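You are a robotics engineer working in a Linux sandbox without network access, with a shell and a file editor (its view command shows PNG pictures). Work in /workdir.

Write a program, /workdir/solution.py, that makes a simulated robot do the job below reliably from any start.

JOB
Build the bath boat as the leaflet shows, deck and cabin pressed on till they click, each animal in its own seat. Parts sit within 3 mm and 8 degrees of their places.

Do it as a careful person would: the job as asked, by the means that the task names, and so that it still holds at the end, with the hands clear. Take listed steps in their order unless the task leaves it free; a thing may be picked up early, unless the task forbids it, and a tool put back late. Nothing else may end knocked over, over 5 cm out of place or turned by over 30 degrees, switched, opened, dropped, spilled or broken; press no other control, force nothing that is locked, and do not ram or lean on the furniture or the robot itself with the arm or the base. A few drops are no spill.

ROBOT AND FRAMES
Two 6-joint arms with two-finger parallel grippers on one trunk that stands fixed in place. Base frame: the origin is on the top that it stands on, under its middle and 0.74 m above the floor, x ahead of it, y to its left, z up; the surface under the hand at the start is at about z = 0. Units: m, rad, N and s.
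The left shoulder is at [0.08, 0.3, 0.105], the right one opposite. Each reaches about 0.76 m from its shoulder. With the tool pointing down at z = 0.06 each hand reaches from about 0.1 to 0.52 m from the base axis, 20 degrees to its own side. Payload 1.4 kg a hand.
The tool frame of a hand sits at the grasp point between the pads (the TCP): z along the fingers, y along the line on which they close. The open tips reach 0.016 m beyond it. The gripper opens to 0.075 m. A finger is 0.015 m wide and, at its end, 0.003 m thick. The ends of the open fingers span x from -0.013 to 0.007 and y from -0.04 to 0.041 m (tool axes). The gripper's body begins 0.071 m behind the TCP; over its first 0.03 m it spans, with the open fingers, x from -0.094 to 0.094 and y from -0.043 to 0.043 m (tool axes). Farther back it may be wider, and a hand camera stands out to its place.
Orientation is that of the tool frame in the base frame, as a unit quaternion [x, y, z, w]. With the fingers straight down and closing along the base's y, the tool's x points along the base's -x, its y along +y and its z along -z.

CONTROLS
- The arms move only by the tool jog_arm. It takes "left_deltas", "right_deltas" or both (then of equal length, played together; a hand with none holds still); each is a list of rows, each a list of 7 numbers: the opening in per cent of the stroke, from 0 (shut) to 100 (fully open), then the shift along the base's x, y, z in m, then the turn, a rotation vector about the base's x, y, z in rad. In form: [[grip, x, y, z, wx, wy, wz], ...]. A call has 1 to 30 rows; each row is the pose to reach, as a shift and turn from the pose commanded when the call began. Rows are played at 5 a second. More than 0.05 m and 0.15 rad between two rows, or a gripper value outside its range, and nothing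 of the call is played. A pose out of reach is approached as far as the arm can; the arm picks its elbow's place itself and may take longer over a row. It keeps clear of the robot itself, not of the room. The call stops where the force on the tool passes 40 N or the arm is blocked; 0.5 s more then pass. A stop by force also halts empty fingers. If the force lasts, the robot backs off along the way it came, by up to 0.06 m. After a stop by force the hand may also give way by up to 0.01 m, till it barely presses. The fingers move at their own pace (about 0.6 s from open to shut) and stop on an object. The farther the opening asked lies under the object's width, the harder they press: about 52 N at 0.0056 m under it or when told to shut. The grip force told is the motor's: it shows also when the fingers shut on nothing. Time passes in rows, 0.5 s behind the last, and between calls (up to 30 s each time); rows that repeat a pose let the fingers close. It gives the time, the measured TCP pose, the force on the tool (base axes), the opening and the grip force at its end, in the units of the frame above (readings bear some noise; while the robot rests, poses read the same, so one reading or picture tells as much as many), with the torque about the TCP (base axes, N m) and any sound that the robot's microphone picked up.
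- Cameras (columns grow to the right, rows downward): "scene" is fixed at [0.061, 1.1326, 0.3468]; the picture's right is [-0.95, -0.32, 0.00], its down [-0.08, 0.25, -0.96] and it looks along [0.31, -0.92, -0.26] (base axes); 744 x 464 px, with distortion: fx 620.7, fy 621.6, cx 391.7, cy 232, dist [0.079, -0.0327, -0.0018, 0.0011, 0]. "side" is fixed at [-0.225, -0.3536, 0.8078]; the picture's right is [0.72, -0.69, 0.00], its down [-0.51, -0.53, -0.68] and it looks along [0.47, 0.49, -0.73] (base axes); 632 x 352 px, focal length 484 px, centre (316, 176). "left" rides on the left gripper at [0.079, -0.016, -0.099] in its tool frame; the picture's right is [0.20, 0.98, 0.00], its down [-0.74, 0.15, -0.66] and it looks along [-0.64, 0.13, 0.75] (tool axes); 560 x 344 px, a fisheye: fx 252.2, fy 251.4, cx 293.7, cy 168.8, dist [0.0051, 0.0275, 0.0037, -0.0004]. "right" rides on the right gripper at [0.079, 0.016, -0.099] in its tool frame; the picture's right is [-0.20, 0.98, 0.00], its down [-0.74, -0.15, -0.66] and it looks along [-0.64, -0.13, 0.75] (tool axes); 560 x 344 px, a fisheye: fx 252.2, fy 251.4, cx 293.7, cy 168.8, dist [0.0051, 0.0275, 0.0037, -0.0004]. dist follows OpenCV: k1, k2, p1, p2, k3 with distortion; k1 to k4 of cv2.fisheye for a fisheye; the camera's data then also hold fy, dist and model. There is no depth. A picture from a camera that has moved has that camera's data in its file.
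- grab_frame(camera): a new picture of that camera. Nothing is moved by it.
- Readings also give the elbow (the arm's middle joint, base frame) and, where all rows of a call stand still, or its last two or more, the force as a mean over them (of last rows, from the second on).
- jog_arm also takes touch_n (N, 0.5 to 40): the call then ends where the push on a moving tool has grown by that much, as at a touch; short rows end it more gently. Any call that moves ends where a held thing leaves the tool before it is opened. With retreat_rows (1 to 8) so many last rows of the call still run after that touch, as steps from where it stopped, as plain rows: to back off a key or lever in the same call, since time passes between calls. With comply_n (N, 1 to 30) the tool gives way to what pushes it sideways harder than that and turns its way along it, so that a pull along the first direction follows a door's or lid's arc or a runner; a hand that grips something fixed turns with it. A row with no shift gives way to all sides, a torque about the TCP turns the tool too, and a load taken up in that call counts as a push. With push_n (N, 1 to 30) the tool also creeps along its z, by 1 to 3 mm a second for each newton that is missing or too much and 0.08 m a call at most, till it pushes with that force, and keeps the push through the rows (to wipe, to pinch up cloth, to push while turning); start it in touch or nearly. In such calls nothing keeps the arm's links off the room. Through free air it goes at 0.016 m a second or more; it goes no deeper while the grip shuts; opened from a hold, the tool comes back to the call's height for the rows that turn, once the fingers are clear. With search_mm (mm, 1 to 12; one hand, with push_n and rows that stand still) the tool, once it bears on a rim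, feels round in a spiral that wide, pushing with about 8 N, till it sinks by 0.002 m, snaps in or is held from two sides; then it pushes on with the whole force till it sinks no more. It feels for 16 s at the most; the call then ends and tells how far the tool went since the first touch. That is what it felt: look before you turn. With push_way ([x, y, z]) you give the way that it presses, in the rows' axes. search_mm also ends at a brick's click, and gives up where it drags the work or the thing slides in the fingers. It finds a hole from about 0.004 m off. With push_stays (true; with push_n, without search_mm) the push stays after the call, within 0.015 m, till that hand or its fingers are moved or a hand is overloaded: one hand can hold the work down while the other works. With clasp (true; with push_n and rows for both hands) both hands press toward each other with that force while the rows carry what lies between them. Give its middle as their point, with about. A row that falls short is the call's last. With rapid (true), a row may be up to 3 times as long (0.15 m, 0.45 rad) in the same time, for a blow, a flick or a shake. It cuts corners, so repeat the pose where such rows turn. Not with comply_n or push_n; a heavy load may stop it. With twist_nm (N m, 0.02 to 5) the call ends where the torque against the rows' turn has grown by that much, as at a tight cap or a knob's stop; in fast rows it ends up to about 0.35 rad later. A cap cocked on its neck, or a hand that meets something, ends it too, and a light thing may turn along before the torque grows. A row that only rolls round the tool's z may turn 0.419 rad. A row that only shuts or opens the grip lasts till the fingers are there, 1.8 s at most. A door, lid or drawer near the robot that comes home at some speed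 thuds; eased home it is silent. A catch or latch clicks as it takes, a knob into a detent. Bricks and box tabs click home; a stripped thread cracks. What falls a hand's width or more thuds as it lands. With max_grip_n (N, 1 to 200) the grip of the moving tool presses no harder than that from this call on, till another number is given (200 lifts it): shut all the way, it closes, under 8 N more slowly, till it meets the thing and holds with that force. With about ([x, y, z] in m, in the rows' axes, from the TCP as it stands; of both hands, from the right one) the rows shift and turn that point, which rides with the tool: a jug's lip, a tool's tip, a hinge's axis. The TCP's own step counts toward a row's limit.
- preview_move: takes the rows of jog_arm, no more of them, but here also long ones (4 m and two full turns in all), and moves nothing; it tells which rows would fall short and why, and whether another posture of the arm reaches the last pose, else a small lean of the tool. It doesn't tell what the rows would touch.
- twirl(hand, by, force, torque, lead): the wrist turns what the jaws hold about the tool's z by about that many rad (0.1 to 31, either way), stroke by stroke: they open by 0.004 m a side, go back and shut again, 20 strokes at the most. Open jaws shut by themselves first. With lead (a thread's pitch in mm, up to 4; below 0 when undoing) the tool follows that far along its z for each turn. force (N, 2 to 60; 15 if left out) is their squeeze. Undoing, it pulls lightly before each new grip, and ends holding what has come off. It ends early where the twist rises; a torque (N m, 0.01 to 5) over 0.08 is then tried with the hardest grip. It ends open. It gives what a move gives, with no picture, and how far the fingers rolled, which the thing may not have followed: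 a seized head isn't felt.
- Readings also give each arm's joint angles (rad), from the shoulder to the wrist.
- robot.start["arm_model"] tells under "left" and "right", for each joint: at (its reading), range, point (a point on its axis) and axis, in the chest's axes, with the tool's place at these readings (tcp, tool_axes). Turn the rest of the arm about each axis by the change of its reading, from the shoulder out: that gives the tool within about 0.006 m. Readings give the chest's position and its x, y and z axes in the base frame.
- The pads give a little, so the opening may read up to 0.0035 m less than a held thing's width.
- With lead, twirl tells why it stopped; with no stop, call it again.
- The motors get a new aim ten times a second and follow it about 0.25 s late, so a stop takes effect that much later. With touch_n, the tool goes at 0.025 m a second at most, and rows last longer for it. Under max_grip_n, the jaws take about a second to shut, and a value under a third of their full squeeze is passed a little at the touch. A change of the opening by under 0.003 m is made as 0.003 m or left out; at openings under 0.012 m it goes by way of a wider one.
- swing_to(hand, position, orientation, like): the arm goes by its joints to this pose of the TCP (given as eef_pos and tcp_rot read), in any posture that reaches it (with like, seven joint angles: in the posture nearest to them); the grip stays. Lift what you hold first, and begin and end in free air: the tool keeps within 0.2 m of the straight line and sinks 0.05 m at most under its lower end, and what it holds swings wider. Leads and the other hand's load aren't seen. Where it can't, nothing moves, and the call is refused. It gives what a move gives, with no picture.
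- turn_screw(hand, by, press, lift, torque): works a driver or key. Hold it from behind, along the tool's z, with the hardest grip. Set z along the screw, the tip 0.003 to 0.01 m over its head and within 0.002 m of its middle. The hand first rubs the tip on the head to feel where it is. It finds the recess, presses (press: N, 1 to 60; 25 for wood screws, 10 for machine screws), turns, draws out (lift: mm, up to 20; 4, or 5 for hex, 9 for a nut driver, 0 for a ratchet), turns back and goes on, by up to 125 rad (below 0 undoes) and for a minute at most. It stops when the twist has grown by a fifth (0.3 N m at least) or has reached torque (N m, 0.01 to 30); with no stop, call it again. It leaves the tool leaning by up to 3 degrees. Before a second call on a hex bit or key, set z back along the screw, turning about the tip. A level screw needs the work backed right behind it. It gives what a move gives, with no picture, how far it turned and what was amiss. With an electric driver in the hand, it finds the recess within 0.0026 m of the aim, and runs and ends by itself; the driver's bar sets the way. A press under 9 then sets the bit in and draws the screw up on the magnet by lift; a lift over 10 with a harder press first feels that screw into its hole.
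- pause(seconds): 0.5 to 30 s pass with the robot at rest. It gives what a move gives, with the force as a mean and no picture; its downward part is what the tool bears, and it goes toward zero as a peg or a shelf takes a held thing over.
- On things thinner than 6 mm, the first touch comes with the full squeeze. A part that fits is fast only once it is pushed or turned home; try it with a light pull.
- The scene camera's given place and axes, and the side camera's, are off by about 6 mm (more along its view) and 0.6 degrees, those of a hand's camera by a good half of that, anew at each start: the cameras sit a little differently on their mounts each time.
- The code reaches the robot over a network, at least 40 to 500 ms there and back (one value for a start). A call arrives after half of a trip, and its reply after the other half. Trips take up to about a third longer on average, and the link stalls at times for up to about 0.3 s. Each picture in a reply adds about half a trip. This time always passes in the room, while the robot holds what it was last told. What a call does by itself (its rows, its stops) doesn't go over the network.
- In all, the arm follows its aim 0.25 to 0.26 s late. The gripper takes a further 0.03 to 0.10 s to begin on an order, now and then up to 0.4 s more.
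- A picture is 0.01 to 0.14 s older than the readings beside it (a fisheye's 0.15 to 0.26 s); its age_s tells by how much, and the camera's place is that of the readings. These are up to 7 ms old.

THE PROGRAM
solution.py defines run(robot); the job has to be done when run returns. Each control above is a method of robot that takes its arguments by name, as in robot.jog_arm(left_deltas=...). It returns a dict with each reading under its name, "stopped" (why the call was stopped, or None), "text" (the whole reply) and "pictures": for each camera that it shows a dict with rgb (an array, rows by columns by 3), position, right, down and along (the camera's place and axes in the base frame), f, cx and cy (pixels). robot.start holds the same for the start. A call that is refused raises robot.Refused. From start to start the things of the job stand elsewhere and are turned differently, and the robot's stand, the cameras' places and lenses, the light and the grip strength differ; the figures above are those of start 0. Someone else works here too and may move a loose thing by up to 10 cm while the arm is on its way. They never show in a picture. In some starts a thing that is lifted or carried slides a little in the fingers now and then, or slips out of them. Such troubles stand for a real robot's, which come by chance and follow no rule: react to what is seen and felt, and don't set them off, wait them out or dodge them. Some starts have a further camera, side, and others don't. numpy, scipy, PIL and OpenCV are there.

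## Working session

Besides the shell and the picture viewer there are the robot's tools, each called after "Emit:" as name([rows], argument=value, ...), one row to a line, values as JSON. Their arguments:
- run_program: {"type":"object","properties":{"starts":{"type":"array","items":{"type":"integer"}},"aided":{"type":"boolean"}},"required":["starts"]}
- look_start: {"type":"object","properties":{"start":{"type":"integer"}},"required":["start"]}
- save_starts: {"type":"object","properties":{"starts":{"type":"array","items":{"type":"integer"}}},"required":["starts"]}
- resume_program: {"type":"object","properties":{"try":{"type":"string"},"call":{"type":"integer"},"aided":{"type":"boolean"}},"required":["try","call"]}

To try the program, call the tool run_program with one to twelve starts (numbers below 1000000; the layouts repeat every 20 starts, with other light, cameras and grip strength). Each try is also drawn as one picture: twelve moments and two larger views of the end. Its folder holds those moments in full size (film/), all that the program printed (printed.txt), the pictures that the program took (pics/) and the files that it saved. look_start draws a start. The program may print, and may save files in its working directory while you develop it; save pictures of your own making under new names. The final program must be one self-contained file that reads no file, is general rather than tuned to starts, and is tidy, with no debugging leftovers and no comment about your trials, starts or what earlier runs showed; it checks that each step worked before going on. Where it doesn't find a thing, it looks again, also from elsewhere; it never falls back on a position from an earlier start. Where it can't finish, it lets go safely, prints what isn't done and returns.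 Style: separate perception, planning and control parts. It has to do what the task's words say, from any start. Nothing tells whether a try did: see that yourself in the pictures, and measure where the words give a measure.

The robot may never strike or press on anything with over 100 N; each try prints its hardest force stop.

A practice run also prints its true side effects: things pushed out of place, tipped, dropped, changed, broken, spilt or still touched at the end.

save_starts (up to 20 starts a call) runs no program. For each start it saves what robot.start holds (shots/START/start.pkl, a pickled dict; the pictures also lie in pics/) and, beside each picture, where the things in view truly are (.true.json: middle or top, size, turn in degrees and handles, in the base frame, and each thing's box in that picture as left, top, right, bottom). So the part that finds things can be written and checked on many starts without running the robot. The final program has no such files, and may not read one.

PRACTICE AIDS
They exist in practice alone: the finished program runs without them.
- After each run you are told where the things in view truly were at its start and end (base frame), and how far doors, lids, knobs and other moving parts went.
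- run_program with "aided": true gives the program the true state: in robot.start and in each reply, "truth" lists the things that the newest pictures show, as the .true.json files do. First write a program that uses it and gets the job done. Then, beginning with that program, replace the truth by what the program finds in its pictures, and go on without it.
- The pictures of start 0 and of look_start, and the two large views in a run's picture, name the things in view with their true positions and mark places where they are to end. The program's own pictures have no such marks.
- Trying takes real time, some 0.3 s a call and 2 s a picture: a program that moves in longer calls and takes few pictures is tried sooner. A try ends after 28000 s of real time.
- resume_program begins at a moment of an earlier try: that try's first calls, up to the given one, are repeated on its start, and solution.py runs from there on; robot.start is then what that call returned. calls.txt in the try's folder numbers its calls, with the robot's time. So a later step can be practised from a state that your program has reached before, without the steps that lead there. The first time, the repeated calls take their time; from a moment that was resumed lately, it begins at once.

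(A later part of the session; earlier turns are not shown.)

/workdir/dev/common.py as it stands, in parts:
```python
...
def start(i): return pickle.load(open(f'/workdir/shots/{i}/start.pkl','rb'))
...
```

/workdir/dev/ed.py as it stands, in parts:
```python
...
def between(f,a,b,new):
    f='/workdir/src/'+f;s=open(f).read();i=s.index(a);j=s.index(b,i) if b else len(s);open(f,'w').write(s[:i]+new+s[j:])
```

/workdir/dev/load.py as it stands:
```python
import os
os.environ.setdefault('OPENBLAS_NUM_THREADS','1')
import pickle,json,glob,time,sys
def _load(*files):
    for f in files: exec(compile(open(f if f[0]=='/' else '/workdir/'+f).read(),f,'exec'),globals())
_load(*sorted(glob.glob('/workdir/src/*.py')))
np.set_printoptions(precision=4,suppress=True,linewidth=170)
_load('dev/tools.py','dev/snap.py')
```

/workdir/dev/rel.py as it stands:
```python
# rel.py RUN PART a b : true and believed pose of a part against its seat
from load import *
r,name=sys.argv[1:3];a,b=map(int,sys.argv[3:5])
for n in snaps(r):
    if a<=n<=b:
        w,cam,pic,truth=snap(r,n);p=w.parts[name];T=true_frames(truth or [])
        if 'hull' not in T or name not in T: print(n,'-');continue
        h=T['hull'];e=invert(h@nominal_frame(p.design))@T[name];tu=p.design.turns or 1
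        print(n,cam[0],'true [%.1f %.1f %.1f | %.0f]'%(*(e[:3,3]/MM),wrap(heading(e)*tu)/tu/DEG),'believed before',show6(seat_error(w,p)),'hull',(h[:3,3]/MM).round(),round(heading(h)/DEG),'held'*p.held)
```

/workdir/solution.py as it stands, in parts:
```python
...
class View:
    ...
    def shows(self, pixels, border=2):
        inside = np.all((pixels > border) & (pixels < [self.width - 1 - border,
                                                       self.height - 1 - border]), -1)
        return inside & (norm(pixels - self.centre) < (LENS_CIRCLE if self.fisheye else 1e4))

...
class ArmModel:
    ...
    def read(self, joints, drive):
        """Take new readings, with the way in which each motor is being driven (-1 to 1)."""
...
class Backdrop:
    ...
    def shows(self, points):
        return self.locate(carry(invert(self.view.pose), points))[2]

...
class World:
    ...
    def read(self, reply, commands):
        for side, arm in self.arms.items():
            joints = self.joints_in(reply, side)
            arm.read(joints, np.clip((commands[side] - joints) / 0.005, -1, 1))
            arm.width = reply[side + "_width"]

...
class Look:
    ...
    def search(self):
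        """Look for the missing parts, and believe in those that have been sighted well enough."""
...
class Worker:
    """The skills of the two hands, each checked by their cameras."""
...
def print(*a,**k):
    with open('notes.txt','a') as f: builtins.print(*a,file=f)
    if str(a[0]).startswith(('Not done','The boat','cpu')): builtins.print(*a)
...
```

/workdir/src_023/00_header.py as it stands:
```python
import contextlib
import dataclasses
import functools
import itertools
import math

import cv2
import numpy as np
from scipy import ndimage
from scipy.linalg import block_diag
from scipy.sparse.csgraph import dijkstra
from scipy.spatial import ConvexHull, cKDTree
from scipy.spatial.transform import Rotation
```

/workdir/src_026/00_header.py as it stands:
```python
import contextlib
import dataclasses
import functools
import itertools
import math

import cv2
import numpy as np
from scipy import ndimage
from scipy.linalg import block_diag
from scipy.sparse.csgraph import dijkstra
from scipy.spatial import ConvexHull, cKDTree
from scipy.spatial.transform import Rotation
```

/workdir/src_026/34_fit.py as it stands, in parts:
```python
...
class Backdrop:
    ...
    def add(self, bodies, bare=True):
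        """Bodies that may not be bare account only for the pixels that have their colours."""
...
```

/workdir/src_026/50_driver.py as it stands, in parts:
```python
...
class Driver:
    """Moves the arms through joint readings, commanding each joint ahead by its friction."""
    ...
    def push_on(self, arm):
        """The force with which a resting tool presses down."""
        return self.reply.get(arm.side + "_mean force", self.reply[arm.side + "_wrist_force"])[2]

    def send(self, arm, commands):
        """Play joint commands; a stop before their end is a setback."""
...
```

```bash
cd /workdir/dev; for r in 026_start130 024_start108; do echo == $r; grep -n -E "== (mast|lifebuoy|lion|giraffe|fox)|inspect mast|left its|seated" ../runs/$r/notes.txt | tail -24 | cut -c1-110; done; python3 rel.py 026_start130 mast 300 520 | awk 'NR%4==0' | cut -c1-90
```

```text
== 026_start130
219:    seated True [0.3 -0.2 0.6 | -0.7 -0.2 -0.0]
241:    seated True [0.2 0.1 0.5 | -0.6 -0.3 0.0]
242:    == mast mast r w7 tilt30 r0.53 c1.3
269:    seated True [-0.8 0.6 0.8 | 0.3 1.4 -0.6]
271:    seated True [-0.2 0.4 1.3 | -0.1 -0.0 -4.9]
273:    seated True [0.1 0.6 0.8 | -0.3 -0.3 -5.4]
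274:    == lifebuoy lifebuoy r w32 tilt0 r0.34 c0.2
298:    seated True [-0.0 -0.1 0.4 | -0.5 0.2 -0.0]
299:    == lion lion r w24 tilt0 r0.38 c0.2
326:    seated True [-1.0 0.7 1.8 | 0.5 0.2 -0.7]
328:    seated True [-1.1 -0.7 1.6 | -2.1 0.2 -0.2]
329:    == giraffe giraffe r w24 tilt30 r0.50 c2.6
364:    seated True [0.0 0.9 -0.1 | -0.7 -0.2 2.1]
366:    seated True [0.2 0.8 -0.1 | -1.4 0.0 -0.2]
367:    == fox fox r w24 tilt0 r0.23 c2.0
398:    seated True [-1.1 0.2 0.5 | -0.5 1.1 -0.2]
400:    seated True [-0.8 -0.0 0.3 | -1.2 0.8 -0.5]
408:    inspect mast 0 [0.0 0.6 1.6 | 0.4 -0.1 -5.8]
409:The mast has left its seat.
414:    == mast mast l w7 tilt20 r0.34 c0.7
444:    seated True [0.2 0.1 1.8 | 0.1 -0.5 -0.1]
446:    seated False [0.2 0.1 1.8 | 0.1 -0.4 -0.1]
448:    seated True [0.5 -0.1 0.0 | 1.3 0.0 -1.5]
456:    inspect mast 0 [0.3 0.5 1.2 | 0.2 0.4 -0.9]
== 024_start108
353:    seated True [-0.5 -0.0 0.6 | 0.1 -0.5 -0.0]
354:    == lion lion r w24 tilt10 r0.22 c2.5 via(0.25,-0.10)
361:    == lion lion l w24 tilt20 r0.38 c3.4 via(0.20,0.38)
364:    == lion lion l w24 tilt10 r0.38 c3.6 via(0.20,0.38)
379:    == lion lion l w24 tilt10 r0.15 c0.2
400:    seated True [-0.4 0.7 1.5 | 1.0 0.2 0.4]
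402:    seated True [-0.6 0.5 1.2 | 0.1 0.9 0.3]
403:    == giraffe giraffe l w24 tilt10 r0.27 c0.4
430:    seated True [-0.7 0.2 0.1 | -0.6 0.2 1.0]
432:    seated True [-0.9 0.2 0.4 | -1.1 0.0 2.0]
433:    == fox fox l w24 tilt0 r0.34 c2.0
454:    seated True [-1.1 0.3 1.3 | -0.5 0.7 0.2]
456:    seated True [-1.3 -0.7 1.5 | -1.7 0.6 3.8]
464:    inspect mast 0 [-0.3 -0.1 1.5 | 1.1 -0.0 -6.1]
465:The mast has left its seat.
470:    == mast mast l w7 tilt30 r0.36 c1.4
503:    seated True [-1.0 -0.3 1.5 | -0.2 1.7 -0.3]
505:    seated True [-0.6 0.0 1.0 | -0.6 0.4 -5.0]
507:    seated True [-0.5 0.1 1.3 | 0.4 -0.6 -6.3]
509:    seated True [-1.2 0.4 3.2 | 0.1 -1.1 -6.3]
512:    == mast mast l w7 tilt29 r0.37 c2.1
561:    seated True [-0.2 -0.2 2.4 | -0.0 0.0 0.2]
563:    seated True [-0.0 -0.1 1.7 | 0.3 -0.1 0.3]
571:    inspect mast 0 [-0.2 0.3 0.7 | -0.4 1.0 0.2]
309 r true [1.4 -1.2 11.1 | -5] believed before [-0.1 -0.2 8.6 | 0.2 0.2 -0.2] hull [191. 
322 r true [0.2 0.7 3.1 | -5] believed before [0.0 0.6 0.6 | -0.3 -0.2 -5.6] hull [191. -5
331 r true [0.2 0.7 3.1 | -5] believed before [0.0 0.6 0.6 | -0.3 -0.2 -5.6] hull [191. -5
340 r true [0.2 0.7 3.1 | -5] believed before [-0.2 -0.0 1.2 | -0.1 0.2 -5.9] hull [191. -
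354 r true [0.2 0.7 3.1 | -5] believed before [-0.2 -0.1 1.2 | -0.0 0.2 -6.0] hull [191. -
364 r true [0.2 0.7 3.1 | -5] believed before [-0.1 -0.1 1.4 | 0.1 0.2 -6.0] hull [191. -5
377 r true [0.2 0.7 3.1 | -5] believed before [0.0 -0.1 1.5 | 0.1 0.2 -5.9] hull [191. -54
388 r true [0.2 0.7 3.1 | -5] believed before [0.0 -0.0 1.5 | 0.0 0.1 -5.5] hull [191. -54
399 r true [0.2 0.7 3.1 | -5] believed before [-0.0 -0.0 1.4 | 0.1 0.1 -5.5] hull [191. -5
407 r true [0.2 0.7 3.1 | -5] believed before [-0.1 0.1 1.3 | 0.1 0.0 -5.6] hull [191. -54
421 r true [1.0 0.2 3.1 | -5] believed before [-0.1 0.1 1.3 | 0.1 -0.0 -5.7] hull [191. -5
431 r true [1.0 0.2 3.1 | -5] believed before [-0.1 0.1 1.3 | 0.1 -0.0 -5.7] hull [191. -5
439 r true [1.0 0.2 3.1 | -5] believed before [-0.1 0.1 1.3 | 0.1 -0.2 -5.6] hull [191. -5
453 r true [0.2 0.7 3.1 | -5] believed before [-0.0 0.1 1.3 | 0.1 -0.4 -5.6] hull [191. -5
466 l true [0.2 0.7 3.1 | -5] believed before [0.0 0.6 1.6 | 0.4 -0.1 -5.8] hull [191. -53
476 l true [3.8 0.9 49.1 | -5] believed before [3.0 0.3 47.7 | 0.1 -0.6 -5.2] hull [191. -
484 l true [1.6 1.7 17.1 | -1] believed before [0.3 1.0 15.4 | 0.3 -0.0 -0.0] hull [191. -
497 l true [1.1 0.8 3.1 | -1] believed before [0.2 0.1 1.8 | 0.1 -0.5 -0.1] hull [191. -53
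506 l true [1.1 0.8 3.1 | -1] believed before [0.4 0.4 1.0 | 0.2 0.4 -1.1] hull [191. -53.
```

```bash
cd /workdir/dev; cat > lint.py <<'EOF'
import ast,collections,builtins,re
src=open('/workdir/solution.py').read();tree=ast.parse(src)
uses=collections.Counter()
for n in ast.walk(tree):
    if isinstance(n,ast.Name) and isinstance(n.ctx,ast.Load): uses[n.id]+=1
    if isinstance(n,ast.Attribute) and isinstance(n.ctx,ast.Load): uses[n.attr]+=1
defined=set(dir(builtins))
for n in ast.walk(tree):
    if isinstance(n,(ast.FunctionDef,ast.ClassDef)):
        defined.add(n.name)
        if not uses[n.name] and not n.name.startswith('__') and n.name!='run': print('unused def',n.name,n.lineno)
    if isinstance(n,(ast.Import,ast.ImportFrom)):
        for a in n.names:
            nm=(a.asname or a.name).split('.')[0];defined.add(nm)
            if not uses[nm]: print('unused import',nm)
    if isinstance(n,ast.Name) and isinstance(n.ctx,ast.Store):
        defined.add(n.id)
        if not uses[n.id] and n.id!='_': print('unused name',n.id,n.lineno)
    if isinstance(n,ast.Attribute) and isinstance(n.ctx,ast.Store) and not uses[n.attr]: print('unused attr',n.attr,n.lineno)
    if isinstance(n,ast.arg): defined.add(n.arg)
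    if isinstance(n,ast.ExceptHandler) and n.name: defined.add(n.name)
    if isinstance(n,ast.FunctionDef):
        loads={m.id for m in ast.walk(n) if isinstance(m,ast.Name) and isinstance(m.ctx,ast.Load)}
        for m in ast.walk(n):
            if isinstance(m,ast.Name) and isinstance(m.ctx,ast.Store) and m.id not in loads and m.id!='_': print('unused local',m.id,m.lineno)
        for a in n.args.args:
            if a.arg not in loads and a.arg not in('self','cls'): print('unused arg',n.name,a.arg,n.lineno)
for n in ast.walk(tree):
    if isinstance(n,ast.Name) and n.id not in defined: print('undefined',n.id,n.lineno)
print([ (i+1,l.strip()[:60]) for i,l in enumerate(src.splitlines()) if re.search(r'(?i)\b(trial|debug|start \d|earlier run|truth|aided|tuned|todo)\b',l)])
EOF
python3 lint.py; grep -n "^# [A-Z]" ../solution.py; cat ../src/34_fit.py
```

```text
unused def push_on 2722
[]
17:# Poses
139:# Models: meshes
407:# Models: the toy's parts, in mm; x points to the bow and z = 0 is a part's underside
522:# Models: the robot
632:# Models: the job
678:# Models: the paints, relative to the colour of the table
708:# Perception: pictures, colours and edges
908:# Perception: what is believed about the robot and the things
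1069:# Perception: fitting a model to a picture
1267:# Perception: finding things that are not yet known
1504:# Perception: the world as the cameras show it
1978:# Planning: clearance and paths
2160:# Planning: grasps
2274:# Planning: how a part gets to its seat
2586:# Planning: where to look and where to wait
2678:# Control: the motors
2854:# Control: looking, picking and placing
3129:# The job
# ======================================================================================
# Perception: fitting a model to a picture
# ======================================================================================

RANDOM = np.random.default_rng(0)


class Backdrop:
    """What the bodies that are already known hide or account for in a view."""

    STRIDE = 3

    def __init__(self, view, bodies):
        self.view, self.bodies = view, []
        columns, rows = (np.arange(1, n + 1, self.STRIDE) for n in (view.width, view.height))
        self.pixels = np.minimum(np.stack(np.meshgrid(columns, rows), -1),
                                 (view.width - 1, view.height - 1))
        self.sight_lines = view.rays(self.pixels)
        self.depth = np.where(view.shows(self.pixels), np.inf, 0)
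        self.taken = np.zeros(self.depth.shape, bool)
        self.add(bodies)

    @property
    def rays(self):
        return self.sight_lines @ self.view.pose[:3, :3].T

    def add(self, bodies, bare=True):
        """Bodies that may not be bare account only for the pixels that have their colours."""
        depth, paint, _ = (a.reshape(self.depth.shape) for a in cast_scene(
            bodies, self.view.pose[:3, 3], self.rays.reshape(-1, 3)))
        self.depth, self.bodies = np.minimum(self.depth, depth), self.bodies + bodies
        self.taken |= np.isfinite(depth) & bare
        for each in np.unique(paint[np.isfinite(depth)]):
            alike = self.view.gains(each, self.pixels) > 0
            self.taken |= ndimage.binary_dilation(paint == each, iterations=2) & alike

    def locate(self, points):
        """For points in the camera's frame: pixel, cell, and whether nothing hides them."""
        pixels = np.clip(self.view.project(points) + 0.5, 0, self.pixels[-1, -1]).astype(np.intp)
        cell = pixels[..., 1] // self.STRIDE, pixels[..., 0] // self.STRIDE
        return pixels, cell, (self.depth[cell] > norm(points) - 4 * MM) & (points[..., 2] > 0)

    def shows(self, points):
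        return self.locate(carry(invert(self.view.pose), points))[2]

    def table_votes(self, points):
        """1 for each point that shows the table's colour, -1 for another, 0 if it is hidden."""
        pixels, cell, shown = self.locate(carry(invert(self.view.pose), points))
        return np.sign(self.view.gains(TABLE, pixels)) * (shown & ~self.taken[cell])

    def scores(self, mesh, frames, unseen=0.0):
        """How many more pixels speak for each pose of a mesh than against it."""
        in_camera = invert(self.view.pose) @ frames
        points, paints, area = mesh.looks_from(invert(in_camera)[:, :3, 3])
        points = carry(in_camera, points)
        pixels, cell, shown = self.locate(points)
        gain = self.view.gains(paints, pixels)
        gain = np.where(self.taken[cell], np.minimum(gain, 0), gain)
        area = area[:, None] * (self.view.focal[0] / np.maximum(norm(points), 0.02)) ** 2
        own = np.mean((np.where(shown, gain, unseen) * area)[:, :INNER_POINTS], 1)
        spill = np.mean((np.where(shown, np.maximum(gain, 0), 0) * area)[:, INNER_POINTS:], 1)
        return own - 0.8 * spill


def anneal(score, starts, noise, rounds=9, crowd=160, settle=np.asarray):
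    """Climb from poses to the best-scoring ones, by random steps that shrink."""
    frames, scores = starts, score(starts)
    for scale in 0.68 ** np.arange(rounds):
        best = np.argsort(-scores)[:max(3, round(24 * scale))]
        frames, scores = frames[best], scores[best]
        steps = scale * RANDOM.standard_normal((crowd, 6)) * (RANDOM.random((crowd, 6)) < 0.7)
        tried = settle(nudge(frames[np.arange(crowd) % len(frames)], steps @ noise))
        frames, scores = np.concatenate([frames, tried]), np.r_[scores, score(tried)]
    return frames[np.argmax(scores)], scores.max()


def sighting(view, others, mesh, frame):
    """A mesh's sample points in a view: pixels, paints, which of them show, and its size in pixels."""
    eye = view.pose[:3, 3]
    points, paints, area = mesh.looks_from(carry(invert(frame), eye))
    points = carry(frame, points)
    pixels, distance = view.pixels(points), norm(points - eye)
    shown = view.shows(pixels)
    if shown.any():
        _, met, owner = cast_scene([(mesh, frame)] + others, eye, unit(points - eye))
        shown[:INNER_POINTS] &= owner[:INNER_POINTS] == 0
        shown[INNER_POINTS:] &= owner[INNER_POINTS:] < 0
        paints = np.where(owner == 0, met, paints)
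    size = area * np.mean((shown * (view.focal[0] / np.maximum(distance, 0.02)) ** 2)[:INNER_POINTS])
    return (pixels + 0.5).astype(np.intp), paints, shown, size


def blur(view, mesh, frame, prior):
    """A view's scale (px/m) at a mesh, and by how many pixels the mesh's outline may be off."""
    scale = view.focal[0] / max(norm(carry(frame, mesh.middle) - view.pose[:3, 3]), 0.1)
    return scale, scale * math.sqrt(np.trace(prior[:3, :3]) / 2 + np.trace(prior[3:, 3:]) * mesh.radius ** 2 / 3)


def align(view, others, bodies, prior):
    """The common move, within the prior of the first, that lays bodies on their colours in a view."""
    backdrop, start = Backdrop(view, others), bodies[0][1]
    sharpness, noise = np.linalg.inv(prior + spread(0.2, 0.1)), root(prior)
    sizes = [sighting(view, [], *body)[3] + 100 for body in bodies]

    def score(frames):
        steps, moves = difference(frames, start), frames @ invert(start)
        return (sum(backdrop.scores(mesh, moves @ frame) / size for (mesh, frame), size in zip(bodies, sizes))
                - 0.01 * np.sum(steps @ sharpness * steps, 1))

    starts = nudge(start, 1.4 * RANDOM.standard_normal((500, 6)) @ noise)
    return anneal(score, starts, 0.6 * noise)[0] @ invert(start)


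class Fit:
    """The pose at which a view shows a mesh, given a prior pose and covariance and other bodies."""

    def __init__(self, view, others, mesh, frame, prior, guess=None, reaches=None):
        self.view, self.others, self.mesh, self.start, self.prior = view, others, mesh, frame, prior
        self.frame = frame if guess is None else guess
        self.scale, off = blur(view, mesh, frame, prior)
        if guess is None and off > 3:
            self.frame = align(view, others, [(mesh, frame)], prior) @ frame
        for reach in reaches or ((5, 3, 2) if off > 1.5 else (3.5, 2)):
            self._follow_edges(reach)
        self._judge()

    def _follow_edges(self, reach):
        edges = Edges(self.view, self.others + [(self.mesh, self.frame)], len(self.others), reach)
        to_camera, axes = invert(self.view.pose), self.view.pose[:3, :3]
        error = math.hypot(0.3, 0.15 * MM * self.scale)
        for tolerance in np.geomspace(0.6 * reach, 0.7, 5):
            residuals, weights, slopes, _ = edges.pull(to_camera @ self.frame, tolerance)
            slopes = slopes @ axes.T
            rows = np.c_[slopes, np.cross(edges.points @ self.frame[:3, :3].T, slopes)]
            weights = weights / (1 + weights.sum() / 60) / error ** 2
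            self.information = rows.T * weights @ rows
            self.pull = (rows.T @ (weights * residuals)
                         + self.information @ difference(self.frame, self.start))
            self.step = self.prior @ np.linalg.solve(np.eye(6) + self.information @ self.prior, self.pull)
            self.frame = nudge(self.start, self.step)
        self.edges = edges
        self.outline, self.support = 4 * edges.weights.sum(), edges.support(to_camera @ self.frame)

    def _judge(self):
        pixels, paints, shown, self.size = sighting(self.view, self.others, self.mesh, self.frame)
        self.shown = shown[:INNER_POINTS].mean()
        inner, outer = (np.flatnonzero(shown & ((np.arange(len(shown)) < INNER_POINTS) == on))
                        for on in (True, False))
        self.fill = self.view.gains(paints[inner], pixels[inner]).sum() / max(len(inner), 1)
        self.on_table = (np.sum(self.view.gains(TABLE, pixels[outer]) > 0) + 1) / (len(outer) + 1)
        self.merit = self.size * (self.fill + self.support - 0.5)
        self.surprise = self.step @ np.linalg.solve(self.prior + spread(0.1, 0.05), self.step)

    @property
    def good(self):
        """Whether the mesh is there. Clear edges make up for colours that a shadow has dulled."""
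        return self.support > 0.28 and self.fill > 0.1 - 3 * (self.support - 0.28) and self.surprise < 30

    @property
    def plain(self):
        """Whether the mesh should be plain to see, were it there."""
        return self.shown > 0.6 and self.size > 250 and self.scale * MM > 0.55

    @property
    def weight(self):
        """How much this sighting counts towards believing in a thing."""
        return (min(self.scale * MM / 0.7, 1.3) * self.shown * np.clip(5 * self.support - 1.2, 0, 1.2)
                * np.clip(2.5 * self.on_table - 1, 0.2, 1))

    def painted(self):
        """The sum, over all pixels that the mesh covers, of how well they match its paints."""
        corners = self.view.pixels(carry(self.frame, self.mesh.corners))
        low, high = corners.min(0).astype(int), corners.max(0).astype(int) + 2
        stride = max(1, round(math.sqrt(np.prod(high - low)) / 60))
        pixels = np.mgrid[low[0]:high[0]:stride, low[1]:high[1]:stride].reshape(2, -1).T
        pixels = pixels[self.view.shows(pixels)]
        _, paint, owner = cast_scene([(self.mesh, self.frame)] + self.others, self.view.pose[:3, 3],
                                     self.view.rays(pixels) @ self.view.pose[:3, :3].T)
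        return self.view.gains(paint[owner == 0], pixels[owner == 0]).sum() * stride ** 2

    def evidence(self, prior):
        """The log likelihood, but for a constant, of what was seen under another prior."""
        information, pull = self.measurement()
        mixed = np.eye(6) + information @ prior
        return (pull @ prior @ np.linalg.solve(mixed, pull) - np.linalg.slogdet(mixed)[1]) / 2

    def measurement(self):
        """Information and pull, no surer than the models are exact."""
        floor = spread(0.12, 0.15 * MM / self.mesh.radius / DEG + 0.04)
        if self.mesh is LEAFLET.mesh:
            floor = spread(25, 4)
        elif self.mesh.mirrors:
            floor = 9 * floor + 6 * np.linalg.inv(self.information + np.linalg.inv(spread(5, 10)))
        trust = np.clip((self.support - 0.2) / 0.25, 0.2, 1) ** 2 / max(self.surprise / 10, 1)
        damping = trust * np.linalg.inv(np.eye(6) + self.information @ floor)
        return damping @ self.information, damping @ self.pull
```

```bash
cd /workdir/dev; cat > e3.py <<'EOF'
from ed import *
between('50_driver.py','    def push_on(self, arm):','    def send(','')
s=open('/workdir/src/00_header.py').read()
open('/workdir/src/00_header.py','w').write('''"""Builds the bath boat as its leaflet shows.

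Models      meshes of the parts and of the robot, the arms' kinematics and the leaflet's steps.
Perception  finds the parts by their paints and fits their edges in each picture. One Kalman filter
            holds the parts' poses together with the errors of the arms and of the cameras.
Planning    chooses where to look, where to build, which hand takes which part how, and by which path.
Control     drives the soft joints, and picks, seats and presses parts, checking each by sight or sound.
The job     goes through the steps in order, and takes up again whatever goes wrong.
"""

'''+s)
EOF
PYTHONPATH=. python3 e3.py
cat >> tools.py <<'EOF'
Driver.push_on=lambda s,arm: s.reply.get(arm.side + "_mean force", s.reply[arm.side + "_wrist_force"])[2]
EOF
cat > noside.py <<'EOF'
_init0=Worker.__init__
def _init1(s,robot):
    robot.start['pictures'].pop('side',None);_init0(s,robot)
Worker.__init__=_init1
EOF
python3 build.py final; python3 lint.py; python3 build.py noside.py; python3 -c "
import importlib.util,sys
s=importlib.util.spec_from_file_location('solution','/workdir/solution.py');m=importlib.util.module_from_spec(s);sys.modules['solution']=m;s.loader.exec_module(m);print('ok')"; df -h /workdir | tail -1
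```

```text
3320 lines
[]
3480 lines
ok
/dev/vda        252G   11G   71G  13% /
```

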